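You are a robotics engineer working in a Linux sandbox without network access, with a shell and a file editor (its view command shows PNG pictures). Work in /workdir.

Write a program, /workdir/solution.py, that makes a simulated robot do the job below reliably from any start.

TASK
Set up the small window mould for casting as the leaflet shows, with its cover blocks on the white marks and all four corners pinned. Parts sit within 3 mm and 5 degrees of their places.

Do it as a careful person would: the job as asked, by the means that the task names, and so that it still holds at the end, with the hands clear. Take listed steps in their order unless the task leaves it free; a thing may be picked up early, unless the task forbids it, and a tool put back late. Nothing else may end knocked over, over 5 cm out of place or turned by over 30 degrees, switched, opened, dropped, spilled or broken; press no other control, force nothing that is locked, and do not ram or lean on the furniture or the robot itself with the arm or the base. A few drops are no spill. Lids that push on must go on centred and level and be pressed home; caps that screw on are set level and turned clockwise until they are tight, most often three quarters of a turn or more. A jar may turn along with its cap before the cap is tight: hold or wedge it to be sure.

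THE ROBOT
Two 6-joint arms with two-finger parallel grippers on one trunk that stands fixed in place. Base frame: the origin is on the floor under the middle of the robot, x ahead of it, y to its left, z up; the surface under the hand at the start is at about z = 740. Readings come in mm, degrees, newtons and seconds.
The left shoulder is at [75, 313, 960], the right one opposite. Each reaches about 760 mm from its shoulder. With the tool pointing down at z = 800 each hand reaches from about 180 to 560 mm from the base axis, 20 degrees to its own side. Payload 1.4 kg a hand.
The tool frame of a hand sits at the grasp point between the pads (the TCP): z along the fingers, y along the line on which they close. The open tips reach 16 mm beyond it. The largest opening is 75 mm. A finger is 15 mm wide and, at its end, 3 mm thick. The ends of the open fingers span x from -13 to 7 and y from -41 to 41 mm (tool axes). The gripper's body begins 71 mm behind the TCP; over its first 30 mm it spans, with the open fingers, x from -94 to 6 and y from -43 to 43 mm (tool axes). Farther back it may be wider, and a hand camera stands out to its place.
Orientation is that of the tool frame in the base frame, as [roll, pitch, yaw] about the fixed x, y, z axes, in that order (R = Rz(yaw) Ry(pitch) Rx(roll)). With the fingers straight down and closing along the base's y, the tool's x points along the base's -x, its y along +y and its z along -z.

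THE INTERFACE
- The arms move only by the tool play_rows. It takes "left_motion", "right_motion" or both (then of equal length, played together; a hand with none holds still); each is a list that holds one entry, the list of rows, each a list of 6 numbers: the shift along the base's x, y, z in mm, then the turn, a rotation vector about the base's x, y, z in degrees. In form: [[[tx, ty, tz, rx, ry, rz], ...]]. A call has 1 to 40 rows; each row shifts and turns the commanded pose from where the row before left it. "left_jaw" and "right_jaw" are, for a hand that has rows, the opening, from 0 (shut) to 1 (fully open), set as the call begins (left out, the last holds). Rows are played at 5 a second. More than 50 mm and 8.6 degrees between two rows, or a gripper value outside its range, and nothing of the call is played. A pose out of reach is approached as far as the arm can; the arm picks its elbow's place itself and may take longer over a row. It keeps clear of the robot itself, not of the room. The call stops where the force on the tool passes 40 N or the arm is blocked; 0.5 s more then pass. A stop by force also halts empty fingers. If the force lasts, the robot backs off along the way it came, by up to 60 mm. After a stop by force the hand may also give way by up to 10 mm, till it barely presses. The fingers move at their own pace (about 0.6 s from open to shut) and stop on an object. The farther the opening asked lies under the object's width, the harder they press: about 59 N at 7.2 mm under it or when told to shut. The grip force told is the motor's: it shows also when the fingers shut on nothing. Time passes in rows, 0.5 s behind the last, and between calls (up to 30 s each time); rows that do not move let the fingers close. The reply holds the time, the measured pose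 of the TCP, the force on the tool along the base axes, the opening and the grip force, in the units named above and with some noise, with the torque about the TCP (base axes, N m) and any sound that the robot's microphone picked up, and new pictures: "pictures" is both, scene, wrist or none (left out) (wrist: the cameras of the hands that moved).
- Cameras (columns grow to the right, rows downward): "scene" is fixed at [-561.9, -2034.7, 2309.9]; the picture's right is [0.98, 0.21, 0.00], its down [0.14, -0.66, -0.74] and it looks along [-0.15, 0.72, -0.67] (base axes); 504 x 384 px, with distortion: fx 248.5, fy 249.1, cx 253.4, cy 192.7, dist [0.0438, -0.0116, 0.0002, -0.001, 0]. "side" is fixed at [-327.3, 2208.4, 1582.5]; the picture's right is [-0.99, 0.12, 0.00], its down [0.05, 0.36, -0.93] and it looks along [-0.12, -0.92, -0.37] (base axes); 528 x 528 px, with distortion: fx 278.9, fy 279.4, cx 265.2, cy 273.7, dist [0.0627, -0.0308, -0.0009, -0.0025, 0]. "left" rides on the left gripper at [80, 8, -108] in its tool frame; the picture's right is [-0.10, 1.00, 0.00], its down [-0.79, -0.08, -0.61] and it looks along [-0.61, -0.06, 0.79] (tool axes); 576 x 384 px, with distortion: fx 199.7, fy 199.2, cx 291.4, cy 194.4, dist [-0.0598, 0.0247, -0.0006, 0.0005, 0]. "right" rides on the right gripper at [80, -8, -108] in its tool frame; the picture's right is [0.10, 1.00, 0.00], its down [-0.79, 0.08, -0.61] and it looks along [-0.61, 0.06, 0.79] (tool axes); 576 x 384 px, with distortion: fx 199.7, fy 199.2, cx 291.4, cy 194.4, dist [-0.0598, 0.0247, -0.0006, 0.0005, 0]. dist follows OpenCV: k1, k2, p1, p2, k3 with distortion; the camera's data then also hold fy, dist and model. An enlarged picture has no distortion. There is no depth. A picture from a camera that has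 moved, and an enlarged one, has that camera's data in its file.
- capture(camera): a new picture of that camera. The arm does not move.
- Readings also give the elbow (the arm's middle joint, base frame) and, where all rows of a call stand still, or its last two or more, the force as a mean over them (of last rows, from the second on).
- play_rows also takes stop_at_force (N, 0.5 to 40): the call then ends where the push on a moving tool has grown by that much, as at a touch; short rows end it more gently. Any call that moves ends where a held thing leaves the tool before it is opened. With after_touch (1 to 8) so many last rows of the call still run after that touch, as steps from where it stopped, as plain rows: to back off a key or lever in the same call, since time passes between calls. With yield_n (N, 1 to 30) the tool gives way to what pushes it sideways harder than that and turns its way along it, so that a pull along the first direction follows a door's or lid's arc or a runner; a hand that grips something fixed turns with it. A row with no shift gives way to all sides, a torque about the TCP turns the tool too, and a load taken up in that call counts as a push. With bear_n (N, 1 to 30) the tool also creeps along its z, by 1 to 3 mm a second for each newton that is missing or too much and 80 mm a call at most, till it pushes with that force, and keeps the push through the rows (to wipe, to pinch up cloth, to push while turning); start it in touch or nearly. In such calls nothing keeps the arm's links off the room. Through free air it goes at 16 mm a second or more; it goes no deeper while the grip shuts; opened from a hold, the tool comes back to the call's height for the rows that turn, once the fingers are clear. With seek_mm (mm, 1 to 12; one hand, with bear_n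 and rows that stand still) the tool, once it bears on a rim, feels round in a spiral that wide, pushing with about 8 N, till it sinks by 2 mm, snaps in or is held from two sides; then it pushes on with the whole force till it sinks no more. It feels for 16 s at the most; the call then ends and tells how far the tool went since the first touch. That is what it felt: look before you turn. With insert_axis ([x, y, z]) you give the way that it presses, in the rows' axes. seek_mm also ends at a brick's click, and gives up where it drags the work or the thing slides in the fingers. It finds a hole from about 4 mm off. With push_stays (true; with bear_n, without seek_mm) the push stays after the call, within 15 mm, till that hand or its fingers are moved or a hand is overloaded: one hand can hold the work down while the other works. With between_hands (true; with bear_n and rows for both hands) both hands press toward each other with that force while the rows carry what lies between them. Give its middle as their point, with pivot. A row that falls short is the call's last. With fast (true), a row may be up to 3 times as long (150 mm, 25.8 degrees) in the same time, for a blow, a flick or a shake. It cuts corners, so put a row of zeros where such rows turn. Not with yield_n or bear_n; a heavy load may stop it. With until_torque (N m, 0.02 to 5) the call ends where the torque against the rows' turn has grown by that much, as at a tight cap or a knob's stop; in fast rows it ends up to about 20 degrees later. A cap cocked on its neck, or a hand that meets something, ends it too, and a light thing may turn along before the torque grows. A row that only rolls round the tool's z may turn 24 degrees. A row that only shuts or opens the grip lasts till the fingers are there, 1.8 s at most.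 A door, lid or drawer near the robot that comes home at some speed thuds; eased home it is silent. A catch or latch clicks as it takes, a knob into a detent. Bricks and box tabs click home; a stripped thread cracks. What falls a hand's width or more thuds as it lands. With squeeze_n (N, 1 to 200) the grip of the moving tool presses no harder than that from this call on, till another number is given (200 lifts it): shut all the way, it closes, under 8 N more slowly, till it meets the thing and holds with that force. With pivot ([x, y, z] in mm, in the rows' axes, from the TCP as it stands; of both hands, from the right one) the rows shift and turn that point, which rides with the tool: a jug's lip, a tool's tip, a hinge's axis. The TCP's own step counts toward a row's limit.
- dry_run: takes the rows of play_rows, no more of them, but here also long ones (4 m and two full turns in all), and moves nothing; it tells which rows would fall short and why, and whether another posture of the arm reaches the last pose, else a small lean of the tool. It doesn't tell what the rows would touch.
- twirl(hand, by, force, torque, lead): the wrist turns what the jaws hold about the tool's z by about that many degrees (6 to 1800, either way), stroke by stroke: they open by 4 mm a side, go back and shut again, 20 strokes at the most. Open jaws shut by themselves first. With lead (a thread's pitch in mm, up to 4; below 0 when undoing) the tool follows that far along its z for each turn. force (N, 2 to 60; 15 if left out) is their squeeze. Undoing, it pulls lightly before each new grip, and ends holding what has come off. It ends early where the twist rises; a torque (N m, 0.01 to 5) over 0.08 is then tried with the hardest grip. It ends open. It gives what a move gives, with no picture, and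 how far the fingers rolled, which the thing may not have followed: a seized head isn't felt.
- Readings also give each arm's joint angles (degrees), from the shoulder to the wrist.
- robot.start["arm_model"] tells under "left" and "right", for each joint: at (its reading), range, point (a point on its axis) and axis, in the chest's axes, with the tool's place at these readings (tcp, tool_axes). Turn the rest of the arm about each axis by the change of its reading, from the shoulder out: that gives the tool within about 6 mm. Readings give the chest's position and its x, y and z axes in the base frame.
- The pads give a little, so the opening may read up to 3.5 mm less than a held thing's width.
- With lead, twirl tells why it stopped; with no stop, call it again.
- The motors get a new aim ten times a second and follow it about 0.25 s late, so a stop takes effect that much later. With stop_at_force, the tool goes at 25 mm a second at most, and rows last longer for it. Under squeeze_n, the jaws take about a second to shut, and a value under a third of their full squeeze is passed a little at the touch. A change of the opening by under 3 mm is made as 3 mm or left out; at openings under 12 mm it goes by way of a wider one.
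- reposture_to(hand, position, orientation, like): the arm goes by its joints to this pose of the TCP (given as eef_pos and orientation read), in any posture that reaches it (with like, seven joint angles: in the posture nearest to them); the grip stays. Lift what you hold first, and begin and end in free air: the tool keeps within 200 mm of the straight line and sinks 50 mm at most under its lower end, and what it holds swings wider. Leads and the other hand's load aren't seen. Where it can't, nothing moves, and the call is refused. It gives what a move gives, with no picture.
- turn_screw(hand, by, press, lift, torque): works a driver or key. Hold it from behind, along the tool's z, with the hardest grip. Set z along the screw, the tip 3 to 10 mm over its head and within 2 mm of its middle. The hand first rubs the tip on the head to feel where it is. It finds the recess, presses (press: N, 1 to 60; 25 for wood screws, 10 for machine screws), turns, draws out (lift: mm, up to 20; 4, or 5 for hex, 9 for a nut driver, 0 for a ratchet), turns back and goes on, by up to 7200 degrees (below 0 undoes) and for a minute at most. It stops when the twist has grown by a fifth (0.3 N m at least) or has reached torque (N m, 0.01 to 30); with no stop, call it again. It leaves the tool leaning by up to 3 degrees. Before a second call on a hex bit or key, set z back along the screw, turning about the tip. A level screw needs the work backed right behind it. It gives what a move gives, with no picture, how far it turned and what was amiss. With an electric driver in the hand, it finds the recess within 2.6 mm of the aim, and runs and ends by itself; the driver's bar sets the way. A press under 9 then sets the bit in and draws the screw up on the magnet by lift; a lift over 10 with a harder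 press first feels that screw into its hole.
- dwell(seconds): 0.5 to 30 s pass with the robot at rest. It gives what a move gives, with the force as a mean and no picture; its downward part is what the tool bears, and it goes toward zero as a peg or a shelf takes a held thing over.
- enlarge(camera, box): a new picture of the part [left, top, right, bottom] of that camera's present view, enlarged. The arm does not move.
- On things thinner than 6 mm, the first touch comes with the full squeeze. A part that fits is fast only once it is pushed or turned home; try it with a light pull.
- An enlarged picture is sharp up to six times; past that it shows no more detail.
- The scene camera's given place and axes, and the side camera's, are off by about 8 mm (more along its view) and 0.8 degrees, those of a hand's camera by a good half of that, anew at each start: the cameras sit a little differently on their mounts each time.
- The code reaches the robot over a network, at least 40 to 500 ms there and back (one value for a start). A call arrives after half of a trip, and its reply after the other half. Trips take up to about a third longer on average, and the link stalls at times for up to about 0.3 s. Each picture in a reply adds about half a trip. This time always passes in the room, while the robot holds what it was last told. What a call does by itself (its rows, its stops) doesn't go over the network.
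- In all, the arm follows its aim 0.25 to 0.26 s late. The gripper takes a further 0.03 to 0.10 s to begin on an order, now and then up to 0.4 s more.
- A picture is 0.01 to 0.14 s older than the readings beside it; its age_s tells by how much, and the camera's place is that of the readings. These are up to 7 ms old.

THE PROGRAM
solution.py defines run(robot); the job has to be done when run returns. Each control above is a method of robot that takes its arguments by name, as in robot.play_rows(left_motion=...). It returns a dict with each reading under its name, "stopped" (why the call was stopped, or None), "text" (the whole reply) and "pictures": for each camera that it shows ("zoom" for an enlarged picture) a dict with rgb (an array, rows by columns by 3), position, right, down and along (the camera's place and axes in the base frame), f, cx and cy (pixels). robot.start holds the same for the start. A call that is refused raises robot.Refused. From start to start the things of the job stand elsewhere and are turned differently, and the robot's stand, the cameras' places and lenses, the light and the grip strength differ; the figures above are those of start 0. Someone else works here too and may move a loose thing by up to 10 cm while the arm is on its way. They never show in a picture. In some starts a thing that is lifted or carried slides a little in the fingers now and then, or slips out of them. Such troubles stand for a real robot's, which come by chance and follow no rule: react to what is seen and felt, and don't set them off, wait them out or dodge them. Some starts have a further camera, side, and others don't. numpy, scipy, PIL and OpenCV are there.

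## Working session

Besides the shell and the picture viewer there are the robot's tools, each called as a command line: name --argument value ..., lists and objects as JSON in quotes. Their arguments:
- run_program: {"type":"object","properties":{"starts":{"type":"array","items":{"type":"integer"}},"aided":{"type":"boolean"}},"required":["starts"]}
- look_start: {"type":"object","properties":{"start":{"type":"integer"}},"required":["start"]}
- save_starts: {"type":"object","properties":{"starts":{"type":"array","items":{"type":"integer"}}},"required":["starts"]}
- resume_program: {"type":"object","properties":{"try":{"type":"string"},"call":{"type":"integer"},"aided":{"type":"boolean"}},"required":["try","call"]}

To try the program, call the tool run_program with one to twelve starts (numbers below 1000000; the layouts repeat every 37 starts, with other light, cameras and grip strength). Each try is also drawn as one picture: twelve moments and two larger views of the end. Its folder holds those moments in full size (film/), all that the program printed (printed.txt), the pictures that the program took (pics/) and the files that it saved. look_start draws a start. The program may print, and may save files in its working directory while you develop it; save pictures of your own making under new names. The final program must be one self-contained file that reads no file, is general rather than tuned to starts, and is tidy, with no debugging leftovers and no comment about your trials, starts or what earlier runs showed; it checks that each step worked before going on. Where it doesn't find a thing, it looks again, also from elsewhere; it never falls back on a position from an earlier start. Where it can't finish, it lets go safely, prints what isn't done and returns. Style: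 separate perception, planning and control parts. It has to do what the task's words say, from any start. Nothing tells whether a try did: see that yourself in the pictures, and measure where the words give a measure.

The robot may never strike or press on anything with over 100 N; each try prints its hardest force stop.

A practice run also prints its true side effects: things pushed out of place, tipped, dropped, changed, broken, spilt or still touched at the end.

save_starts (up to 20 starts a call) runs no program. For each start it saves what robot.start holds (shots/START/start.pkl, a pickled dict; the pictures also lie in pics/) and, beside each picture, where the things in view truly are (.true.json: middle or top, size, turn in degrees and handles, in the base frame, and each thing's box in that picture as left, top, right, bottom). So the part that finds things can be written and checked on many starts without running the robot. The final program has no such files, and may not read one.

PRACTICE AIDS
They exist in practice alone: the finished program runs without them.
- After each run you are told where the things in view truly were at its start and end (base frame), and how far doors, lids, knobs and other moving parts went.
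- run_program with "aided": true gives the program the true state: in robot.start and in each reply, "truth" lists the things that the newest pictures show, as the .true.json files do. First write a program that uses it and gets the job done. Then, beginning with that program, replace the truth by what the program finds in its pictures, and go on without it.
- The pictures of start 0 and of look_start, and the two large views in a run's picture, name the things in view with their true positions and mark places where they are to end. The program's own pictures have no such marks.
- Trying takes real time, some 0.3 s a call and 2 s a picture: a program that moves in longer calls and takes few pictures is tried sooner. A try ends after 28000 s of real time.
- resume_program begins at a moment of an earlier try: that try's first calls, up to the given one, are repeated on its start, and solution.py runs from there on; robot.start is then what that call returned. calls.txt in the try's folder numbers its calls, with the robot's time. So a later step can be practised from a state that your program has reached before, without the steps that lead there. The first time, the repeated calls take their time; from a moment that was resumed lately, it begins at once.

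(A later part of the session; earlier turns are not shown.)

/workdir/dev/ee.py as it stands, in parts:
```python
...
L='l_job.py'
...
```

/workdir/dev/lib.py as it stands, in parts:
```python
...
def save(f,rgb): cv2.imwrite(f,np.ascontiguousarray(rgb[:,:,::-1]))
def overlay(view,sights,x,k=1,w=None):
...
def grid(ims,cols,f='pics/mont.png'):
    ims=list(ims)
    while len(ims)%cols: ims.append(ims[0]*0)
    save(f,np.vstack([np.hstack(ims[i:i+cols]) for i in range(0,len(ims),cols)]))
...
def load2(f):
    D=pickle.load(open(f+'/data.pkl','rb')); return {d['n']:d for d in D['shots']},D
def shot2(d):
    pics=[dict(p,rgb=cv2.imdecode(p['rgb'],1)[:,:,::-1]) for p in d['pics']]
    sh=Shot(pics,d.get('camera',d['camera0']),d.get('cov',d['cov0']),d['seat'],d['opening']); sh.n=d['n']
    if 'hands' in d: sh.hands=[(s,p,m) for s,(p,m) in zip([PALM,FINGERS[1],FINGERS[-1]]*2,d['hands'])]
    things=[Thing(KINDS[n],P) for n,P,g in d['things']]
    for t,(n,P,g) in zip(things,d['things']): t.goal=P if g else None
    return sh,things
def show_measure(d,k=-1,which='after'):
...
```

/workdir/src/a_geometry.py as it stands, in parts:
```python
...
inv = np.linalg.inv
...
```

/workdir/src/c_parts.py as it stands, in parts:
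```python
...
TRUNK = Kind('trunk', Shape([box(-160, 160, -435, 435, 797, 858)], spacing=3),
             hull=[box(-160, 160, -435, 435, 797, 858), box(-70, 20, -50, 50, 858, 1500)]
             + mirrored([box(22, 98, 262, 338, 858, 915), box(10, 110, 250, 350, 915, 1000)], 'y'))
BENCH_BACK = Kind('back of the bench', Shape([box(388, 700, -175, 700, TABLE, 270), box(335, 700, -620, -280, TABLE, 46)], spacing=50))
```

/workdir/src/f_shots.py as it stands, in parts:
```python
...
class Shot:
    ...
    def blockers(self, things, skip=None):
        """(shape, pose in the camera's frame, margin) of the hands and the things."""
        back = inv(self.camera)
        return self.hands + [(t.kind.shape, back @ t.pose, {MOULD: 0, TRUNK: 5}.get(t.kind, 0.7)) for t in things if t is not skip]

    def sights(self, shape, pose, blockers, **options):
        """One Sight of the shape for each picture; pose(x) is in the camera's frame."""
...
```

run_program --starts '[0,4,6,9]' --aided true

```text
start 0: the program ran to its end; ended at 3874 s after 1135 calls; force stops 0; side effects: vm pin4 is still touched; picture: runs/032_start0/film.png
truly, at the start (base frame, mm): cover block middle [469.0, -389.0, 748.0], turned -109.0 degrees; cover block middle [468.0, -134.0, 748.0], turned 119.0 degrees; cover block middle [503.0, -193.0, 748.0], turned 153.0 degrees; cover block middle [374.0, -412.0, 748.0], turned 154.0 degrees; short grille bar middle [259.0, -112.0, 762.0], turned 9.0 degrees; short grille bar middle [265.0, -150.0, 762.0], turned 9.0 degrees; short grille bar middle [271.0, -187.0, 762.0], turned 9.0 degrees; short grille bar middle [277.0, -225.0, 762.0], turned 9.0 degrees; ribbed rod middle [282.0, -262.0, 759.0], turned 9.0 degrees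; ribbed rod middle [288.0, -300.0, 759.0], turned 9.0 degrees; core frame middle [613.0, 76.0, 749.0], turned -91.0 degrees; long mould wall middle [363.0, 503.0, 765.0], turned -4.0 degrees; long mould wall middle [369.0, 589.0, 765.0], turned 180.0 degrees; short mould wall middle [326.0, 393.0, 767.0], turned 6.0 degrees; short mould wall middle [320.0, 448.0, 767.0], turned 0.0 degrees; corner pin middle [405.0, 652.0, 749.0], turned -30.0 degrees
truly, at the end (base frame, mm): cover block middle [469.0, -389.0, 748.0], turned -109.0 degrees; cover block middle [468.0, -134.0, 748.0], turned 119.0 degrees; cover block middle [503.0, -193.0, 748.0], turned 153.0 degrees; cover block middle [374.0, -412.0, 748.0], turned 154.0 degrees; short grille bar middle [259.0, -112.0, 762.0], turned 9.0 degrees; short grille bar middle [265.0, -150.0, 762.0], turned 9.0 degrees; short grille bar middle [271.0, -187.0, 762.0], turned 9.0 degrees; short grille bar middle [277.0, -225.0, 762.0], turned 9.0 degrees; ribbed rod middle [282.0, -262.0, 759.0], turned 9.0 degrees; ribbed rod middle [288.0, -300.0, 759.0], turned 9.0 degrees; core frame middle [330.0, 151.0, 786.0], turned -90.0 degrees; long mould wall middle [456.0, 150.0, 770.0], turned -90.0 degrees; long mould wall middle [204.0, 150.0, 770.0], turned 90.0 degrees; short mould wall middle [331.0, -13.0, 772.0], turned -180.0 degrees; short mould wall middle [330.0, 312.0, 772.0], turned 0.0 degrees; corner pin middle [203.0, -14.0, 791.0], turned -136.0 degrees
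EXC Hopeless('the corner pins would not go into their places') ['run:2076', 'run:1972', 'finish:1964', 'install:1959']
calls 1135 t 3874.4 cpu 801 placed 7
wall {'reposture_to': 1, 'nreposture_to': 3, 'play_rows': 1297, 'nplay_rows': 777, 'play_rowsP': 189, 'nplay_rowsP': 227, 'enlarge': 51, 'nenlarge': 128}

start 4: the program ran to its end; ended at 1532 s after 350 calls; force stops 0; side effects: none; picture: runs/032_start4/film.png
truly, at the start (base frame, mm): cover block middle [485.0, -122.0, 748.0], turned 110.0 degrees; cover block middle [570.0, -195.0, 748.0], turned 128.0 degrees; cover block middle [574.0, -122.0, 748.0], turned -166.0 degrees; cover block middle [563.0, -251.0, 748.0], turned -121.0 degrees; short grille bar middle [318.0, -146.0, 762.0], turned 4.0 degrees; short grille bar middle [320.0, -183.0, 762.0], turned 4.0 degrees; short grille bar middle [323.0, -221.0, 762.0], turned 4.0 degrees; short grille bar middle [326.0, -259.0, 762.0], turned 4.0 degrees; ribbed rod middle [329.0, -297.0, 759.0], turned 4.0 degrees; ribbed rod middle [331.0, -335.0, 759.0], turned 4.0 degrees; core frame middle [704.0, 59.0, 749.0], turned -88.0 degrees; long mould wall middle [455.0, 462.0, 765.0], turned 3.0 degrees; long mould wall middle [474.0, 531.0, 765.0], turned 179.0 degrees; short mould wall middle [398.0, 354.0, 767.0], turned 0.0 degrees; short mould wall middle [439.0, 408.0, 767.0], turned 1.0 degrees; corner pin middle [720.0, 219.0, 749.0], turned -4.0 degrees
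truly, at the end (base frame, mm): cover block middle [570.0, -195.0, 748.0], turned 128.0 degrees; cover block middle [563.0, -251.0, 748.0], turned -121.0 degrees; short grille bar middle [318.0, -146.0, 762.0], turned 4.0 degrees; short grille bar middle [320.0, -183.0, 762.0], turned 4.0 degrees; short grille bar middle [323.0, -221.0, 762.0], turned 4.0 degrees; short grille bar middle [326.0, -259.0, 762.0], turned 4.0 degrees; ribbed rod middle [329.0, -297.0, 759.0], turned 4.0 degrees; ribbed rod middle [331.0, -335.0, 759.0], turned 4.0 degrees; core frame middle [429.0, 100.0, 786.0], turned -90.0 degrees; long mould wall middle [556.0, 100.0, 770.0], turned -90.0 degrees; long mould wall middle [465.0, 549.0, 753.0], turned 175.0 degrees; short mould wall middle [398.0, 354.0, 767.0], turned 0.0 degrees; short mould wall middle [439.0, 408.0, 767.0], turned 1.0 degrees; corner pin middle [343.0, 607.0, 749.0], turned 79.0 degrees; corner pin middle [450.0, 630.0, 749.0], turned -3.0 degrees; pin block middle [669.0, 361.0, 757.0], turned -69.0 degrees
EXC Hopeless('the long walls would not go into their places') ['run:2076', 'run:1972', 'finish:1964', 'install:1959']
calls 350 t 1531.9 cpu 783 placed 2
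wall {'reposture_to': 1, 'nreposture_to': 4, 'play_rows': 316, 'nplay_rows': 184, 'play_rowsP': 93, 'nplay_rowsP': 126, 'enlarge': 13, 'nenlarge': 36}

start 6: the program ran to its end; ended at 3464 s after 773 calls; force stops 0; side effects: none; picture: runs/032_start6/film.png
truly, at the start (base frame, mm): cover block middle [467.0, -396.0, 748.0], turned -103.0 degrees; cover block middle [636.0, -180.0, 748.0], turned -24.0 degrees; cover block middle [411.0, -499.0, 748.0], turned 17.0 degrees; cover block middle [550.0, -547.0, 748.0], turned 29.0 degrees; short grille bar middle [262.0, -248.0, 762.0], turned 3.0 degrees; short grille bar middle [265.0, -286.0, 762.0], turned 3.0 degrees; short grille bar middle [267.0, -324.0, 762.0], turned 3.0 degrees; short grille bar middle [269.0, -362.0, 762.0], turned 3.0 degrees; ribbed rod middle [272.0, -400.0, 759.0], turned 3.0 degrees; ribbed rod middle [274.0, -438.0, 759.0], turned 3.0 degrees; core frame middle [571.0, -35.0, 749.0], turned -89.0 degrees; long mould wall middle [380.0, 391.0, 765.0], turned 4.0 degrees; long mould wall middle [496.0, 480.0, 765.0], turned -10.0 degrees; short mould wall middle [318.0, 222.0, 767.0], turned 1.0 degrees; short mould wall middle [321.0, 316.0, 767.0], turned 6.0 degrees; corner pin middle [657.0, 371.0, 749.0], turned -146.0 degrees
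truly, at the end (base frame, mm): cover block middle [467.0, -396.0, 748.0], turned -103.0 degrees; cover block middle [636.0, -180.0, 748.0], turned -24.0 degrees; cover block middle [411.0, -499.0, 748.0], turned 17.0 degrees; cover block middle [550.0, -547.0, 748.0], turned 29.0 degrees; short grille bar middle [262.0, -248.0, 762.0], turned 3.0 degrees; short grille bar middle [265.0, -286.0, 762.0], turned 3.0 degrees; short grille bar middle [267.0, -324.0, 762.0], turned 3.0 degrees; short grille bar middle [269.0, -362.0, 762.0], turned 3.0 degrees; ribbed rod middle [272.0, -400.0, 759.0], turned 3.0 degrees; ribbed rod middle [274.0, -438.0, 759.0], turned 3.0 degrees; core frame middle [330.0, 0.0, 786.0], turned -90.0 degrees; long mould wall middle [456.0, 0.0, 770.0], turned -90.0 degrees; long mould wall middle [204.0, 1.0, 770.0], turned 90.0 degrees; short mould wall middle [330.0, -163.0, 772.0], turned -180.0 degrees; short mould wall middle [330.0, 164.0, 772.0], turned 0.0 degrees; corner pin middle [457.0, 165.0, 791.0], turned -30.0 degrees
HOPELESS the corner pins would not go into their places
calls 773 t 3463.5 cpu 987 placed 7
wall {'reposture_to': 1, 'nreposture_to': 2, 'play_rows': 885, 'nplay_rows': 498, 'play_rowsP': 163, 'nplay_rowsP': 189, 'enlarge': 45, 'nenlarge': 84}

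start 9: the program ran to its end; ended at 1691 s after 482 calls; force stops 0; side effects: vm core is still touched; vm pin2 is still touched; picture: runs/032_start9/film.png
truly, at the start (base frame, mm): cover block middle [618.0, -193.0, 748.0], turned -95.0 degrees; cover block middle [444.0, -530.0, 748.0], turned 78.0 degrees; cover block middle [613.0, -254.0, 748.0], turned -131.0 degrees; cover block middle [664.0, -394.0, 748.0], turned -108.0 degrees; short grille bar middle [324.0, -249.0, 762.0], turned -8.0 degrees; short grille bar middle [319.0, -287.0, 762.0], turned -8.0 degrees; short grille bar middle [314.0, -324.0, 762.0], turned -8.0 degrees; short grille bar middle [309.0, -362.0, 762.0], turned -8.0 degrees; ribbed rod middle [304.0, -400.0, 759.0], turned -8.0 degrees; ribbed rod middle [299.0, -437.0, 759.0], turned -8.0 degrees; core frame middle [654.0, 12.0, 749.0], turned -93.0 degrees; long mould wall middle [386.0, 351.0, 765.0], turned 2.0 degrees; long mould wall middle [471.0, 474.0, 765.0], turned 16.0 degrees; short mould wall middle [352.0, 222.0, 767.0], turned 2.0 degrees; short mould wall middle [368.0, 291.0, 767.0], turned 1.0 degrees; corner pin middle [649.0, 359.0, 749.0], turned 23.0 degrees
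truly, at the end (base frame, mm): cover block middle [618.0, -193.0, 748.0], turned -95.0 degrees; cover block middle [613.0, -254.0, 748.0], turned -131.0 degrees; cover block middle [664.0, -394.0, 748.0], turned -108.0 degrees; short grille bar middle [324.0, -249.0, 762.0], turned -8.0 degrees; short grille bar middle [319.0, -287.0, 762.0], turned -8.0 degrees; short grille bar middle [314.0, -324.0, 762.0], turned -8.0 degrees; short grille bar middle [309.0, -362.0, 762.0], turned -8.0 degrees; ribbed rod middle [304.0, -400.0, 759.0], turned -8.0 degrees; core frame middle [380.0, 0.0, 786.0], turned -90.0 degrees; long mould wall middle [253.0, 0.0, 770.0], turned 90.0 degrees; long mould wall middle [506.0, 1.0, 770.0], turned -90.0 degrees; short mould wall middle [379.0, -163.0, 772.0], turned -180.0 degrees; short mould wall middle [379.0, 164.0, 772.0], turned 0.0 degrees; corner pin middle [649.0, 359.0, 749.0], turned 23.0 degrees; corner pin middle [450.0, -25.0, 800.0], turned -132.0 degrees; corner pin middle [678.0, 248.0, 749.0], turned -19.0 degrees
EXC Hopeless('the corner pins would not go into their places') ['run:2076', 'run:1972', 'finish:1964', 'install:1959']
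calls 482 t 1691.0 cpu 476 placed 6
wall {'reposture_to': 0, 'nreposture_to': 2, 'play_rows': 512, 'nplay_rows': 329, 'play_rowsP': 73, 'nplay_rowsP': 93, 'enlarge': 23, 'nenlarge': 58}
```

```bash
cd /workdir; python dev/s.py 032
```

```text
== start0
81 frame l4.2 [283 -74]24>[0 0]24 ok
109 long l5.1 [38 448]12>[-118 0]12 ok
144 long l3.2 [33 345]0>[118 0]0 F[3.3 -1.2 15.5] OFF[-0.2 2.1 0] [2.1 0.8] err[-0.2 1.1 0]
190 long l3.2 [118 1]0>[118 0]0 ok
223 short l3.7 [-10 293]18>[-0 -158]18
  STOP 232 stopped in row 5 (left hand): the held thing left the tool; the commanded pose is now the measured one
  the left arm stopped: stopped in row 5 (left hand): the held thing left the tool; the commanded pose is now the measured one
  RECOVER 232 [('short wall', True, 0.0), (None, False, 4.2)]
  a short wall is not where it was
   stock short wall [((-3.0), (298.0), (0.97), (0.71))]
246 short l4.1 [-3 238]18>[-0 -158]18 ok
277 short l3.4 [-3 298]12>[0 158]12 ok
306 pin l5.6 [71 492]50>[-128 -164]40 OFF[0.5 -1.3 -1.9] [2.4 4.2] err[0.4 -0.7 -2.4]
337 pin r4.6 [-127 -165]4>[128 -164]8 F[4.5 4 27.4] OFF[0.9 -0 -2.8] [2.9 1.7] err[0.1 0.1 -2.3]
381 pin l4.6 [128 -164]7>[128 164]8 OFF[-0.7 0.3 -3.4] [3.5 0.8] err[-0.3 0.4 -2.9]
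412 pin l4.5 [127 164]8>[128 164]8
  a corner pin is not where it was
  RECOVER 429 [('corner pin', False, 16.3), (None, False, 27.4)] ok
446 pin l4.7 [127 164]9>[128 164]8 OFF[-0.9 0 -2.2] [2.4 0.8] err[-0.5 0.1 -1.7]
476 pin l4.5 [127 164]8>[128 164]8 OFF[-0.6 0.2 -3.1] [3.1 0.7] err[-0.1 0.3 -2.6]
506 pin l4.7 [127 164]7>[128 164]8 OFF[-0.9 -0 -3.4] [3.5 1] err[-0.5 -0.2 -2.9]
532 pin l4.6 [127 164]7>[128 164]8 OFF[-0.8 -0.5 -3.6] [3.7 1.9] err[-0.4 0.2 -3.1]
564 pin l5.0 [127 163]6>[128 164]8 OFF[-0.7 0.3 -2.8] [2.9 0.9] err[-0.4 0.4 -2.3]
595 pin l4.6 [127 164]8>[128 164]8
  a corner pin is not where it was
  RECOVER 611 [('corner pin', False, 16.0), (None, False, 27.4)] ok
625 pin l4.8 [127 163]9>[128 164]8 OFF[-0.5 -0.7 -3] [3.1 0.3] err[-0.1 0.3 -2.5]
656 pin l5.1 [127 163]24>[128 164]24 OFF[-0.9 -0.1 -2.9] [3 0.9] err[-0.4 0.7 -2.4]
682 pin l4.8 [127 164]7>[128 164]8 OFF[-0.4 0.2 -3.4] [3.4 0.6] err[0 0.2 -2.9]
711 pin l4.6 [127 164]8>[128 164]8 OFF[-0.6 -0.5 -2.3] [2.4 0.2] err[-0.1 0.5 -1.8]
739 pin l4.7 [127 163]8>[128 164]8 ok
767 pin l5.7 [243 126]28>[172 -123]28 stage OFF[-1.3 3.2 -0.3] [3.5 0.7] err[0.4 -1.2 -0.2]
792 pin r6.8 [170 -120]45>[-128 -164]48 ok
825 pin l6.2 [312 169]38>[-128 164]52
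  STOP 839 stopped in row 2 (left hand): the held thing left the tool; the commanded pose is now the measured one
  a corner pin is not where it was
  RECOVER 840 [('corner pin', False, 0.0), (None, False, 27.4)]
  a corner pin is not where it was
   stock corner pin [] SHORT
   stock corner pin [] SHORT
   stock corner pin [] SHORT
890 pin l6.3 [330 376]37>[2 -50]34 stage
  a corner pin is not where it was
   stock corner pin [((326.0), (384.0), (0.74), (0.89))] SHORT
   stock corner pin [] SHORT
942 pin l7.4 [326 384]37>[-24 -52]34 stage
  a corner pin is not where it was
  RECOVER 958 [('corner pin', False, 16.7), (None, False, 27.4)]
  a corner pin is not where it was
   stock corner pin [((322.0), (376.0), (0.82), (0.91))] SHORT
   stock corner pin [] SHORT
1014 pin l5.9 [322 376]45>[182 -18]45 stage
  a corner pin is not where it was
  RECOVER 1028 [('corner pin', False, 16.0), (None, False, 27.4)] F[1.8 1 3.5] F[2.7 0.3 4.7] F[2.5 2.2 3.6] F[3.1 0.4 4.6]
  a corner pin does not go into its place
  RECOVER 1065 [('corner pin', False, 15.6), (None, False, 27.4)] F[5.3 2 3.7] F[1 1.6 3.6] F[4 2.8 3.8] F[4.5 2 3.8]
  a corner pin does not go into its place
  RECOVER 1099 [('corner pin', False, 15.6), (None, False, 27.4)] F[3 0.7 4.5] F[2.7 0.5 3.9] F[4 1.7 4] F[3.8 0.3 4.1]
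  a corner pin does not go into its place
  HOPELESS the corner pins would not go into their places
  EXC Hopeless('the corner pins would not go into their places') ['run:2076', 'run:1972', 'finish:1964', 'install:1959']
  calls 1135 t 3874.4 cpu 801 placed 7
  wall {'reposture_to': 1, 'nreposture_to': 3, 'play_rows': 1297, 'nplay_rows': 777, 'play_rowsP': 189, 'nplay_rowsP': 227, 'enlarge': 51, 'nenlarge': 128}
== start4
79 frame l5.7 [274 -41]48>[0 0]48 ok
108 long l3.3 [25 355]12>[118 0]12 ok
142 long l3.2 [44 439]6>[-118 0]6
  STOP 152 stopped in row 6 (left hand): the held thing left the tool; the commanded pose is now the measured one
  the left arm stopped: stopped in row 6 (left hand): the held thing left the tool; the commanded pose is now the measured one
  RECOVER 152 [('long wall', True, 0.0), (None, False, 4.3)]
  a long wall is not where it was
   stock long wall [((32.0), (427.0), (0.6), (0.54))]
  a long wall is not where it was
   stock long wall [((57.0), (438.0), (0.56), (0.41))]
178 long l3.4 [34 427]18>[-183 166]18 stage
  STOP 186 stopped in row 9 (left hand): the held thing left the tool; the commanded pose is now the measured one
  the left arm stopped: stopped in row 9 (left hand): the held thing left the tool; the commanded pose is now the measured one
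  RECOVER 186 [('long wall', True, 0.0), (None, False, 4.3)]
  a long wall is not where it was
   stock long wall [((14.0), (439.0), (0.54), (0.39))]
  a long wall is not where it was
   stock long wall [((34.0), (430.0), (0.57), (0.42))]
  a long wall is not where it was
   stock long wall [((37.0), (443.0), (0.64), (0.47))]
  a long wall is not where it was
   stock long wall [] SHORT
   stock long wall [] SHORT
   stock long wall [((26.0), (446.0), (0.58), (0.34))]
  a long wall is not where it was
   stock long wall [((72.0), (438.0), (0.56), (0.39))]
  a long wall is not where it was
   stock long wall [((33.0), (429.0), (0.64), (0.41))]
  a long wall is not where it was
   stock long wall [((11.0), (432.0), (0.61), (0.38))]
  a long wall is not where it was
   stock long wall [((35.0), (429.0), (0.57), (0.42))]
  a long wall is not where it was
   stock long wall [((34.0), (429.0), (0.55), (0.46))]
  a long wall is not where it was
   stock long wall [((33.0), (429.0), (0.51), (0.5))]
  a long wall is not where it was
  HOPELESS the long walls would not go into their places
  EXC Hopeless('the long walls would not go into their places') ['run:2076', 'run:1972', 'finish:1964', 'install:1959']
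  calls 350 t 1531.9 cpu 783 placed 2
  wall {'reposture_to': 1, 'nreposture_to': 4, 'play_rows': 316, 'nplay_rows': 184, 'play_rowsP': 93, 'nplay_rowsP': 126, 'enlarge': 13, 'nenlarge': 36}
== start6
80 frame r4.1 [241 -34]24>[0 0]24 ok
108 long l4.5 [190 468]30>[166 -85]30 stage OFF[-0.8 2 -0.1] [2.2 0.3] err[1 -25.2 -0.1]
138 long r5.3 [165 -58]0>[-118 0]0 ok
  a long wall is not where it was
   stock long wall [((53.0), (385.0), (0.87), (0.58))]
183 long l3.5 [52 384]24>[118 0]24 F[3.2 -4.2 16.9] ok
229 short l4.1 [-12 217]24>[-0 -158]24 ok
263 short l3.2 [-8 311]0>[0 158]0 ok
290 pin l5.7 [321 379]50>[-128 164]40 OFF[-0.4 1.2 -1] [1.6 3.1] err[0.5 0.6 -0.5]
320 pin l4.6 [-128 165]5>[128 164]8 ok
351 pin l4.8 [273 119]18>[14 -32]10 stage ok
372 pin l4.7 [15 -33]1>[192 12]15 stage ok
397 pin r5.6 [193 11]50>[-128 164]40 ok
429 pin l5.0 [320 229]25>[-15 58]20 stage OFF[-1.1 3.6 -0.1] [3.7 0.7] err[111.5 -93.2 -37.1]
452 pin r7.3 [-16 62]34>[-128 -164]56
  a corner pin is not where it was
   stock corner pin [((-16.0), (60.0), (0.78), (0.9))]
467 pin r7.5 [-16 60]34>[-128 -164]56
  a corner pin is not where it was
   stock corner pin [((-16.0), (60.0), (0.78), (0.95))]
482 pin r7.6 [-16 60]34>[-128 -164]56
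  a corner pin is not where it was
   stock corner pin [((-16.0), (60.0), (0.73), (0.9))]
497 pin r8.5 [-16 60]34>[-128 -164]56
  a corner pin is not where it was
   stock corner pin [((-16.0), (60.0), (0.78), (0.95))]
513 pin r8.7 [-16 60]34>[-128 -164]56
  a corner pin is not where it was
   stock corner pin [((-16.0), (60.0), (0.78), (0.94))]
528 pin r7.6 [-16 60]34>[-128 -164]56
  a corner pin is not where it was
   stock corner pin [((-16.0), (61.0), (0.75), (0.97))]
543 pin r7.7 [-16 61]34>[-128 -164]56
  a corner pin is not where it was
   stock corner pin [((-16.0), (60.0), (0.75), (0.92))]
558 pin r8.0 [-16 60]34>[-128 -164]56
  a corner pin is not where it was
   stock corner pin [((-16.0), (60.0), (0.77), (0.93))]
573 pin r9.1 [-16 60]34>[-128 -164]56
  a corner pin is not where it was
   stock corner pin [((-16.0), (60.0), (0.77), (0.96))]
588 pin r8.3 [-16 60]34>[-128 -164]56
  a corner pin is not where it was
   stock corner pin [((-16.0), (60.0), (0.75), (0.92))]
603 pin r7.9 [-16 60]34>[-128 -164]56
  a corner pin is not where it was
   stock corner pin [((-17.0), (62.0), (0.65), (0.93))]
620 pin r12.8 [-17 62]34>[-128 -164]56
  a corner pin is not where it was
   stock corner pin [((-15.0), (61.0), (0.73), (0.96))]
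637 pin r7.5 [-15 61]34>[-128 -164]56
  a corner pin is not where it was
   stock corner pin [((-16.0), (60.0), (0.75), (0.96))]
652 pin r9.2 [-16 60]34>[-128 -164]56
  a corner pin is not where it was
   stock corner pin [((-16.0), (60.0), (0.82), (0.93))]
667 pin r11.0 [-16 60]34>[-128 -164]56
  a corner pin is not where it was
   stock corner pin [((-16.0), (60.0), (0.79), (0.87))]
682 pin r11.3 [-16 60]34>[-128 -164]56
  a corner pin is not where it was
   stock corner pin [((-16.0), (60.0), (0.81), (0.9))]
697 pin r9.2 [-16 60]34>[-128 -164]56
  a corner pin is not where it was
   stock corner pin [((-16.0), (60.0), (0.78), (0.95))]
712 pin r12.4 [-16 60]34>[-128 -164]56
  a corner pin is not where it was
   stock corner pin [((-16.0), (60.0), (0.79), (0.89))]
727 pin r5.6 [-16 60]10>[2 -59]10 stage OFF[-1.2 -9.5 -0.1] [9.6 0.4] err[-125.9 -223.4 -37]
749 pin r5.1 [1 -68]10>[201 -96]10 stage OFF[0.6 -6.1 -0.1] [6.1 0.3] err[75 -257.2 -42]
  HOPELESS the corner pins would not go into their places
  calls 773 t 3463.5 cpu 987 placed 7
  wall {'reposture_to': 1, 'nreposture_to': 2, 'play_rows': 885, 'nplay_rows': 498, 'play_rowsP': 163, 'nplay_rowsP': 189, 'enlarge': 45, 'nenlarge': 84}
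== start9
79 frame l4.5 [274 11]42>[0 0]42 ok
106 long l3.8 [6 344]42>[176 -60]42 stage OFF[-9.2 7.6 0.1] [11.9 0.3] err[0.5 -0.3 0.2]
137 long r3.8 [167 -51]12>[-118 0]12 ok
165 long l3.3 [94 467]12>[118 0]12 ok
199 short l5.0 [-27 217]24>[-0 -158]24 ok
232 short l3.2 [-11 285]0>[0 158]0 ok
261 pin l4.8 [238 161]20>[-8 -64]20 stage OFF[-9.4 3 -0.2] [9.9 0.5] err[-0.1 0.1 -0.1]
285 pin r4.7 [-17 -61]10>[30 -48]10 stage OFF[-1.3 -7.7 -0.2] [7.8 0.4] err[-0.6 -0.3 -0.1]
309 pin l4.7 [235 369]20>[70 263]20 stage OFF[-3.2 1.4 0.1] [3.5 0.4] err[-0.1 0.1 0.1]
332 pin l5.8 [67 264]42>[128 -164]48 OFF[-1.7 1.8 0.6] [2.6 1.8] err[96.7 -116.9 38.1]
361 pin r4.6 [126 -162]6>[-128 -164]8 OFF[-2.1 -0 -1.5] [2.6 4.6] err[-399.4 -523.2 41]
390 pin r4.6 [-130 -164]4>[-128 -164]8 ok
414 pin r4.7 [28 -55]10>[23 51]10 stage
  a corner pin is not where it was
   stock corner pin [((14.0), (53.0), (0.95), (0.94))]
446 pin r6.4 [14 53]38>[128 -164]52
  a corner pin is not where it was
  RECOVER 463 [(None, False, 26.8), ('corner pin', False, 16.1)]
  SHORTROW 465 right hand out of reach, approached as far as the arm can: row 27 (row 27: the arm would meet the other arm; short by 10.0 mm and 1.0 degrees) [('right', [429.2, -11.9, 809.7], [35.1, 41.
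  the right arm stopped: it does not get any farther
  RECOVER 465 [(None, False, 26.8), ('corner pin', True, 16.3)]
  SHORTROW 466 right hand out of reach, approached as far as the arm can: row 1 (row 1: the arm would meet the other arm; short by 8.0 mm and 1.0 degrees) [('right', [429.1, -11.9, 809.8], [35.1, 41.6, 
  the right arm stopped: it does not get any farther
  RECOVER 466 [(None, False, 26.8), ('corner pin', True, 16.3)]
  SHORTROW 467 right hand out of reach, approached as far as the arm can: row 1 (row 1: the arm would meet the other arm; short by 8.0 mm and 1.0 degrees) [('right', [429.1, -11.9, 809.8], [35.1, 41.6, 
  the right arm stopped: it does not get any farther
  RECOVER 467 [(None, False, 26.8), ('corner pin', True, 16.3)]
  SHORTROW 468 right hand out of reach, approached as far as the arm can: row 1 (row 1: the arm would meet the other arm; short by 8.0 mm and 1.0 degrees) [('right', [429.1, -11.9, 809.9], [35.1, 41.5, 
  the right arm stopped: it does not get any farther
  RECOVER 468 [(None, False, 26.8), ('corner pin', True, 16.3)]
  SHORTROW 469 right hand out of reach, approached as far as the arm can: row 1 (row 1: the arm would meet the other arm; short by 8.0 mm and 1.0 degrees) [('right', [429.1, -11.9, 809.9], [35.1, 41.5, 
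  the right arm stopped: it does not get any farther
  RECOVER 469 [(None, False, 26.8), ('corner pin', True, 16.3)]
  SHORTROW 470 right hand out of reach, approached as far as the arm can: row 1 (row 1: the arm would meet the other arm; short by 8.0 mm and 1.0 degrees) [('right', [429.1, -11.8, 809.9], [35.1, 41.5, 
  the right arm stopped: it does not get any farther
  RECOVER 470 [(None, False, 26.8), ('corner pin', True, 16.3)]
  SHORTROW 471 right hand out of reach, approached as far as the arm can: row 1 (row 1: the arm would meet the other arm; short by 8.0 mm and 1.0 degrees) [('right', [429.1, -11.8, 809.9], [35.1, 41.5, 
  the right arm stopped: it does not get any farther
  RECOVER 471 [(None, False, 26.8), ('corner pin', True, 16.3)]
  SHORTROW 472 right hand out of reach, approached as far as the arm can: row 1 (row 1: the arm would meet the other arm; short by 8.0 mm and 1.0 degrees) [('right', [429.0, -11.8, 809.9], [35.1, 41.5, 
  the right arm stopped: it does not get any farther
  RECOVER 472 [(None, False, 26.8), ('corner pin', True, 16.3)]
  SHORTROW 473 right hand out of reach, approached as far as the arm can: row 1 (row 1: the arm would meet the other arm; short by 8.0 mm and 1.0 degrees) [('right', [429.0, -11.8, 809.9], [35.2, 41.5, 
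  the right arm stopped: it does not get any farther
  RECOVER 473 [(None, False, 26.8), ('corner pin', True, 16.3)]
  SHORTROW 474 right hand out of reach, approached as far as the arm can: row 1 (row 1: the arm would meet the other arm; short by 8.0 mm and 1.0 degrees) [('right', [429.0, -11.8, 809.9], [35.2, 41.5, 
  the right arm stopped: it does not get any farther
  RECOVER 474 [(None, False, 26.8), ('corner pin', True, 16.3)]
  SHORTROW 475 right hand out of reach, approached as far as the arm can: row 1 (row 1: the arm would meet the other arm; short by 8.0 mm and 1.0 degrees) [('right', [429.0, -11.8, 809.9], [35.2, 41.5, 
  the right arm stopped: it does not get any farther
  RECOVER 475 [(None, False, 26.8), ('corner pin', True, 16.3)]
  SHORTROW 476 right hand out of reach, approached as far as the arm can: row 1 (row 1: the arm would meet the other arm; short by 8.0 mm and 1.0 degrees) [('right', [429.0, -11.8, 809.9], [35.2, 41.5, 
  the right arm stopped: it does not get any farther
  RECOVER 476 [(None, False, 26.8), ('corner pin', True, 16.3)]
  SHORTROW 477 right hand out of reach, approached as far as the arm can: row 1 (row 1: the arm would meet the other arm; short by 8.0 mm and 1.0 degrees) [('right', [429.0, -11.8, 809.9], [35.2, 41.5, 
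  the right arm stopped: it does not get any farther
  RECOVER 477 [(None, False, 26.8), ('corner pin', True, 16.3)]
  SHORTROW 478 right hand out of reach, approached as far as the arm can: row 1 (row 1: the arm would meet the other arm; short by 8.0 mm and 1.0 degrees) [('right', [428.9, -11.7, 809.7], [35.2, 41.5, 
  the right arm stopped: it does not get any farther
  RECOVER 478 [(None, False, 26.8), ('corner pin', True, 16.3)]
  SHORTROW 479 right hand out of reach, approached as far as the arm can: row 1 (row 1: the arm would meet the other arm; short by 8.0 mm and 1.0 degrees) [('right', [429.0, -11.7, 809.8], [35.3, 41.5, 
  the right arm stopped: it does not get any farther
  RECOVER 479 [(None, False, 26.8), ('corner pin', True, 16.3)]
  SHORTROW 480 right hand out of reach, approached as far as the arm can: row 1 (row 1: the arm would meet the other arm; short by 8.0 mm and 1.0 degrees) [('right', [429.0, -11.7, 809.8], [35.3, 41.5, 
  the right arm stopped: it does not get any farther
  RECOVER 480 [(None, False, 26.8), ('corner pin', True, 16.3)]
  SHORTROW 481 right hand out of reach, approached as far as the arm can: row 1 (row 1: the arm would meet the other arm; short by 8.0 mm and 1.0 degrees) [('right', [429.0, -11.7, 809.8], [35.3, 41.5, 
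  the right arm stopped: it does not get any farther
  RECOVER 481 [(None, False, 26.8), ('corner pin', True, 16.3)]
  SHORTROW 482 right hand out of reach, approached as far as the arm can: row 1 (row 1: the arm would meet the other arm; short by 8.0 mm and 1.0 degrees) [('right', [429.0, -11.7, 809.9], [35.3, 41.5, 
  the right arm stopped: it does not get any farther
  HOPELESS the corner pins would not go into their places
  EXC Hopeless('the corner pins would not go into their places') ['run:2076', 'run:1972', 'finish:1964', 'install:1959']
  calls 482 t 1691.0 cpu 476 placed 6
  wall {'reposture_to': 0, 'nreposture_to': 2, 'play_rows': 512, 'nplay_rows': 329, 'play_rowsP': 73, 'nplay_rowsP': 93, 'enlarge': 23, 'nenlarge': 58}
```

```bash
cd /workdir; export OMP_NUM_THREADS=1; python - <<'EOF'
import pstats
p=pstats.Stats('runs/032_start9/prof.out')
rows=sorted(((v[3],v[2],v[0],k) for k,v in p.stats.items()),reverse=True)
print(' | '.join(f'{k[2][:22]} {c:.0f}/{t:.0f} x{n}' for c,t,n,k in rows[:75] if k[2] not in('_','<lambda>')))
EOF
sed -n '/^MOVE 142/,/^  stock/p' runs/032_start4/log.txt | cut -c1-160 | head -12; sed -n '/^MOVE 223/,/^STOP/p' runs/032_start0/log.txt | cut -c1-160;  sed -n '/^MOVE 483/,/^STOP/p' runs/028_start17/log.txt | cut -c1-160; sed -n '/^MOVE 825/,/^STOP/p' runs/032_start0/log.txt | cut -c1-160; sed -n '/^MOVE 452/,/^  stock/p' runs/032_start6/log.txt | cut -c1-160
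```

```text
run 476/0 x1 | finish 248/0 x1 | install 248/0 x4 | make_move 236/0 x14 | start_up 228/0 x1 | __init__ 217/0 x799 | take_stock 166/0 x10 | find_things 166/0 x10 | best_fit 161/0 x100 | fit_thing 161/0 x694 | _linearise 147/1 x2050 | choose 126/10 x6387 | hides 109/48 x218377 | look 81/0 x91 | sight 77/0 x56 | measure 76/0 x55 | <built-in method built 72/0 x561 | <genexpr> 72/0 x190 | guesses 72/1 x12 | plan 61/0 x20 | plan_move 61/0 x20 | <filter2D> 60/60 x1521 | _search 57/37 x445 | inspect 56/0 x6 | fix_camera 55/0 x91 | put 51/0 x15 | _slopes 50/1 x671 | calibrate 50/0 x18 | look_at 49/0 x21 | check 45/0 x13 | tool 42/0 x23884 | camera 42/0 x22123 | size_up 41/0 x14 | camera_spread 38/0 x493 | norm 37/17 x1086319 | __init__ 33/0 x3224 | gravity_torques 33/8 x32193 | grasp_risks 33/4 x6448 | gaps 32/22 x3446 | _bend 32/1 x29008 | <method 'reduce' of 'n 29/29 x2384666 | link_frames 27/9 x59137 | free_places 25/3 x6 | pick 24/0 x14 | inv 22/10 x268245 | _project 22/2 x46315 | clip 21/4 x772123 | _wrapfunc 20/3 x865082 | offsets 19/0 x39928 | twist 18/2 x160092 | view_worth 16/1 x113 | sweep 16/0 x23 | learn 16/0 x79 | refit 15/0 x79 | viewpoints 15/3 x59 | frame 15/5 x786756 | rotvec 15/4 x33415 | _scan 15/0 x2029 | go 14/0 x101 | project 14/8 x67849 | with_regrasp 14/0 x6 | by_way_of 14/0 x3062 | scan 14/4 x5704 | <method 'clip' of 'num 13/2 x770100 | _refine 13/3 x1584 | __getitem__ 13/7 x176275
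MOVE 142 long wall left risk3.2 [ 44. 439.] lean6 -> [-118.    0.] lean6 goal grip[ 1.8 -4.2 23.9] askew0
    settle 145 x1 [ 0.5  1.3 -0.4  0.4 -0.4  0. ]
    look 146 l fix[-0.5  3.2 -1.6 -0.4  0.1  0.8]
      measure n404 sup0.87 sc2 d[ 0.3 -1.1  0.1  0.2 -0.1 -0.7] sig[0.9 0.9 0.3] cam[-0.3 -0.1 -0.9] err[ 0.2 -0.8  0. ] yaw-0 tilt0
    settle 148 x2 [-0.8 -0.8 -3.  -0.1  0.4 -0.1]
  picked 151 opening 2.9
STOP 152 stopped in row 6 (left hand): the held thing left the tool; the commanded pose is now the measured one
the left arm stopped: stopped in row 6 (left hand): the held thing left the tool; the commanded pose is now the measured one
RECOVER 152 [('long wall', True, 0.0), (None, False, 4.3)]
a long wall is not where it was
    look 156 l fix[-0.5  0.1  0.4 -0.1  0.3 -0.1]
    look 158 l fix[-0.2 -0.3  0.3  0.2 -0.1 -0.1]
MOVE 223 short wall left risk3.7 [-10. 293.] lean18 -> [  -0. -158.] lean18 goal grip[-7.8 -5.2 24.3] askew0
    settle 226 x1 [-0.1 -0.1 -2.2 -0.8 -0.3  0.2]
    look 227 l fix[ 0.  -1.2 -0.   0.2  0.1 -0.4]
      measure n155 sup1.00 sc0 d[-0.   0.1 -0.  -0.  -0.   0.3] sig[1.  0.2 0.3] cam[0.  0.  0.1] err[-0.1  0.4 -0.6] yaw0 tilt0
    settle 228 x1 [-0.7  0.1 -0.4 -0.3  0.1  0. ]
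  picked 231 opening 25.8
STOP 232 stopped in row 5 (left hand): the held thing left the tool; the commanded pose is now the measured one
MOVE 483 ribbed rod right risk5.5 [-89.  13.] lean15 -> [-92.   0.] lean15 goal grip[-0.5  0.  14. ] askew0
    settle 486 x1 [-0.5  1.   0.7  0.1 -0.3  0.1]
    look 487 r fix[ 0.4  0.8 -0.7  0.   0.1 -0. ]
      measure n139 sup0.59 sc-1 d[-0.5  0.  -0.  -0.  -0.  -0.1] sig[0.2 3.  0.3] cam[-0. -0.  0.] err[ 1.   5.5 -6. ] yaw-0 tilt18
    settle 489 x2 [-1.2 -0.9 -1.5 -0.2  0.1 -0. ]
  picked 492 opening 4.9
STOP 493 stopped in row 13 (right hand): the held thing left the tool; the commanded pose is now the measured one
MOVE 825 corner pin left risk6.2 [312. 169.] lean38 -> [-128.  164.] lean52 goal grip[-5.6  0.  18.7] askew0
    settle 828 x1 [-0.5 -0.8 -2.4 -0.   0.5  0.2]
    look 830 l free
      measure n191 sup0.75 sc49 d[-1.7  2.2 -0.4 -0.2 -0.6 -1.8] sig[1.2 1.  0.3] cam[ 1.1 -0.2  1.8] err[192.5   3.7 -42.3] yaw-87 tilt0
    settle 832 x2 [-0.2 -0.7  0.6  0.1 -0.2 -0. ]
  picked 835 opening 15.6
    settle 838 x1 [-0.3 -0.2  0.6  0.   0.2  0.1]
STOP 839 stopped in row 2 (left hand): the held thing left the tool; the commanded pose is now the measured one
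MOVE 452 corner pin right risk7.3 [-16.  62.] lean34 -> [-128. -164.] lean56 goal grip[-5.9  0.  18.3] askew0
    settle 455 x1 [-0.2 -0.1 -0.6 -0.1  0.1 -0.1]
    look 457 r fix[ 0.1 -0.1  1.6 -0.  -0.1 -0.1]
      measure n60 sup0.27 sc-3 d[ 3.8 -7.  -0.1  0.  -0.   4.3] sig[0.7 0.5 0.3] cam[-0.  0.  0.] err[ 3.6 -5.2 -0.2] yaw-89 tilt91
a corner pin is not where it was
    look 460 l fix[-0.4 -0.1  0.4 -0.2  0.1  0. ]
    look 462 l fix[ 0.7 -0.5  0.4  0.1  0.1  0.2]
    look 464 l fix[-0.1 -0.4  0.   0.   0.1  0.1]
    look 466 l fix[-1.4  0.  -0.4 -0.  -0.   0. ]
  stock corner pin [((-16.0), (60.0), (0.78), (0.9))] 
```

```bash
cd /workdir; export OMP_NUM_THREADS=1; sed -n '/^MOVE 412/,/^STATE/p' runs/032_start0/log.txt | grep -v settle | cut -c1-170 | head -14; sed -n '/^MOVE 306/,/^STATE/p' runs/032_start0/log.txt | grep -v settle | cut -c1-170; cat > dev/v3.py <<'EOF'
import sys; sys.path.insert(0,'dev')
from lib import *
ims=[]; W=int(os.environ.get('W',432))
for a in sys.argv[1:]:
    if a.startswith('runs/'): S,D=load2(a)
    else:
        n,_,k=a.partition(':'); L=show_measure(S[int(n)]); L=[L[int(c)] for c in k] if k else L
        ims+=[cv2.resize(i,(W,W*2//3),interpolation=cv2.INTER_AREA) for i in L]
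grid(ims,int(os.environ.get('C',3)))
EOF
python - <<'EOF'
import sys; sys.path.insert(0,'dev')
from lib import *
S,D=load2('runs/032_start0'); print([(n,d['side'][0],len(d['pics']),len(d['measures'])) for n,d in S.items() if 306<n<446])
EOF
```

```text
MOVE 412 corner pin left risk4.5 [127. 164.] lean8 -> [128. 164.] lean8 goal grip[-1.4  0.  18.4] askew0
    look 417 l fix[-0.2 -0.6  1.5 -0.  -0.1  0.1]
      measure n109 sup0.90 sc37 d[ 0.1 -0.1 -0.  -0.   0.1  1.1] sig[0.1 0.1 0.3] cam[-0.  -0.   0.1] err[-0.2  0.3 -3. ] yaw11 tilt0
  picked 421 opening 16.3
    look 426 l fix[ 0.  -0.1  1.7  0.1 -0.1  0. ]
      measure n105 sup0.87 sc35 d[ 1.1  2.  -4.9 -1.1 -0.3 -0.4] sig[0.3 0.4 1.1] cam[0. 0. 0.] err[ 1.4  1.6 -8.2] yaw10 tilt1
    look 429 r fix[-0.7  0.1  1.   0.3 -0.2  0.2]
      measure n139 sup0.36 sc2 d[ 0.3  0.2 -0.7  0.1  0.1  0.2] sig[0.1 0.2 0.3] cam[-0.2  0.2 -0. ] err[ 1.7  1.8 -8.9] yaw11 tilt1
a corner pin is not where it was
RECOVER 429 [('corner pin', False, 16.3), (None, False, 27.4)]
  lower 438 True [ 0.4  0.1  1.3 -0.2 -0.1  0.2]
    look 442 l fix[-0.1 -0.7  1.2  0.  -0.2  0.1]
      measure n109 sup0.93 sc39 d[ 0.1 -0.3 -0.8 -0.8  1.1  0.3] sig[0.3 0.4 1.1] cam[-0. -0.  0.] err[-0.3 -0.1 -3.7] yaw12 tilt0
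    look 445 l fix[ 0.5 -1.1  0.8 -0.   0.  -0.3]
MOVE 306 corner pin left risk5.6 [ 71. 492.] lean50 -> [-128. -164.] lean40 goal grip[-4.7  0.  19.7] askew0
    look 311 l free
      measure n138 sup0.84 sc46 d[-0.8  3.7 -0.2 -0.   0.1 -0.1] sig[1.2 1.4 0.3] cam[0.9 0.6 1.9] err[ 0.3  2.6 -0.2] yaw65 tilt91
  picked 315 opening 16.0
    look 321 l fix[ 0.2  1.  -2.3  0.3 -0.2  0.2]
      measure n87 sup0.87 sc30 d[-2.  -0.5  0.2  0.4  0.6 -0.2] sig[0.2 0.1 1.2] cam[0. 0. 0.] err[ 0.4 -0.3  0.5] yaw85 tilt2
    look 324 r fix[ 0.  -0.6  3.3  0.5  0.1 -0.1]
      measure n149 sup0.83 sc45 d[ 0.2 -0.1 -0.6  0.2 -1.  -0.2] sig[0.1 0.1 0.2] cam[-0.1 -0.1  0.2] err[-0.3 -0.4 -0.1] yaw85 tilt2
  lower 329 True [-0.3  1.   0.3  0.5  0.3 -0.1]
    look 333 l fix[-2.  -2.7  0.9 -0.5  0.4 -0.2]
      measure n109 sup0.92 sc40 d[-0.4  0.8 -1.4  3.6 -2.9  0.1] sig[0.3 0.2 1.1] cam[0.  0.  0.2] err[ 0.7 -0.6 -1.8] yaw86 tilt2
    look 336 l fix[ 0.5  0.6 -0.4  0.1 -0.3  0.1]
      measure n109 sup0.90 sc38 d[-0.2 -0.1 -0.6 -0.2  0.4 -0. ] sig[0.1 0.1 0.3] cam[-0. -0.  0.] err[ 0.4 -0.7 -2.4] yaw86 tilt2
  CHECK 336 off [ 0.5 -1.3 -1.9] [2.4 4.2]
STATE 336 cpu 407
[(311, 'l', 2, 1), (321, 'l', 2, 1), (324, 'r', 2, 1), (333, 'l', 2, 1), (336, 'l', 2, 1), (342, 'r', 2, 1), (350, 'r', 2, 1), (353, 'l', 2, 1), (364, 'r', 2, 1), (367, 'l', 2, 1), (377, 'r', 2, 1), (380, 'r', 2, 1), (386, 'l', 2, 1), (396, 'l', 2, 1), (399, 'r', 2, 1), (409, 'l', 2, 1), (412, 'l', 2, 1), (417, 'l', 2, 1), (426, 'l', 2, 1), (429, 'r', 2, 1), (442, 'l', 2, 1), (445, 'l', 2, 1)]
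```

```bash
cd /workdir; export OMP_NUM_THREADS=1; python dev/v3.py runs/032_start0 311:1 321:1 324:1 333:1 336:1 426:1 429:1 runs/032_start6 457
```

```text
(no output)
```

View /workdir/pics/mont.png

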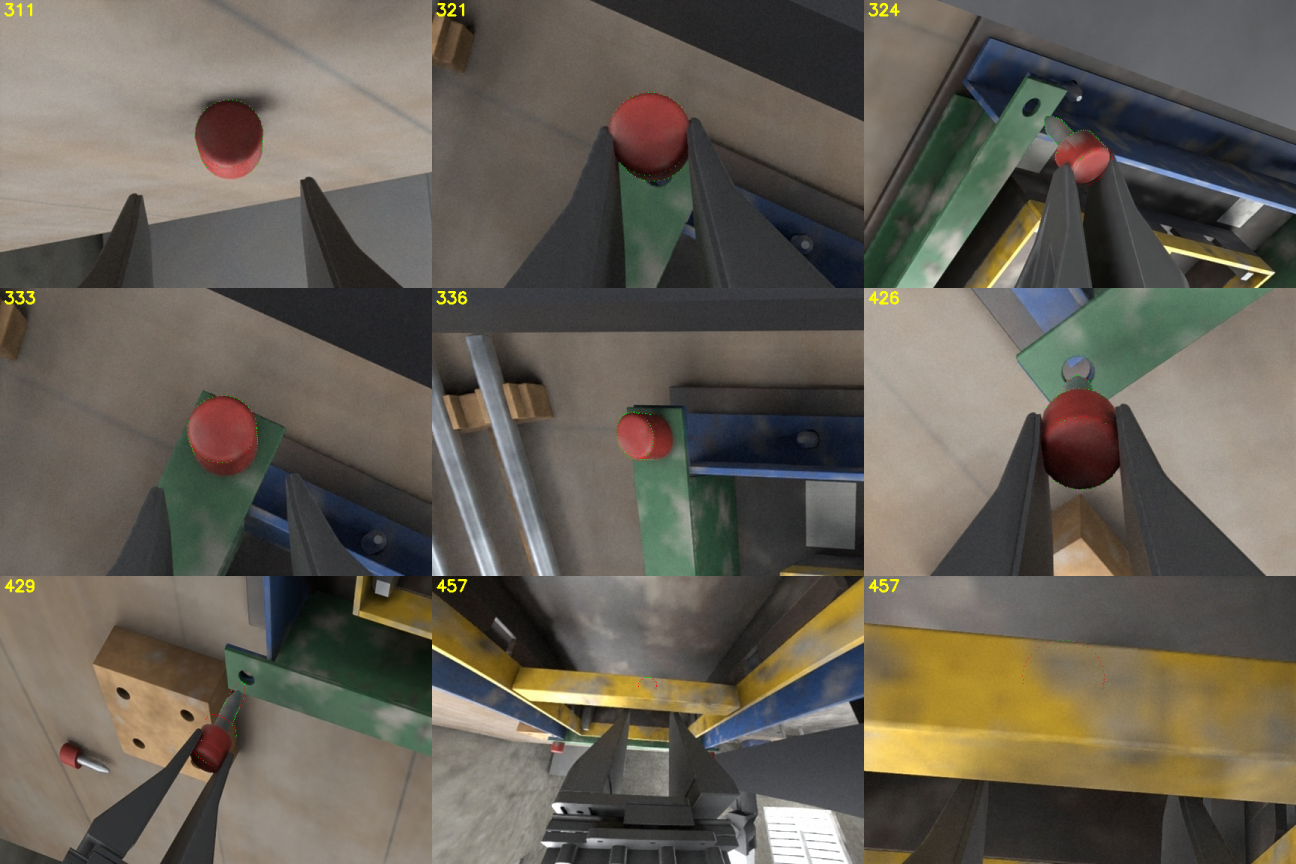

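```bash
cd /workdir; export OMP_NUM_THREADS=1; cat >> dev/lib.py <<'EOF'
def show_all(d,k=0,scale=1):
    sh,things=shot2(d); v=sh.views[k]
    S=[s for t in things if t.kind not in(TRUNK,BENCH_BACK) for s in sh.sights(t.kind.shape,lambda x,t=t:inv(sh.camera)@t.pose,sh.blockers(things,t),gap=3)]
    return overlay(v,S,np.zeros(7),scale).copy()
EOF
python - <<'EOF'
import sys; sys.path.insert(0,'dev')
from lib import *
S,D=load2('runs/032_start6'); a=show_all(S[457],0,2)[60:444]
S,D=load2('runs/032_start0'); 
b=cv2.resize(shot2(S[429])[0].views[1].rgb[130:260,220:350],(384,384),interpolation=cv2.INTER_CUBIC)
c=cv2.resize(shot2(S[429])[0].views[1].rgb[190:290,60:160],(384,384),interpolation=cv2.INTER_CUBIC)
d=cv2.resize(shot2(S[324])[0].views[1].rgb[140:270,220:350],(384,384),interpolation=cv2.INTER_CUBIC)
save('pics/mont.png',np.vstack([a,np.hstack([b,c,d])]))
EOF
```

```text
(no output)
```

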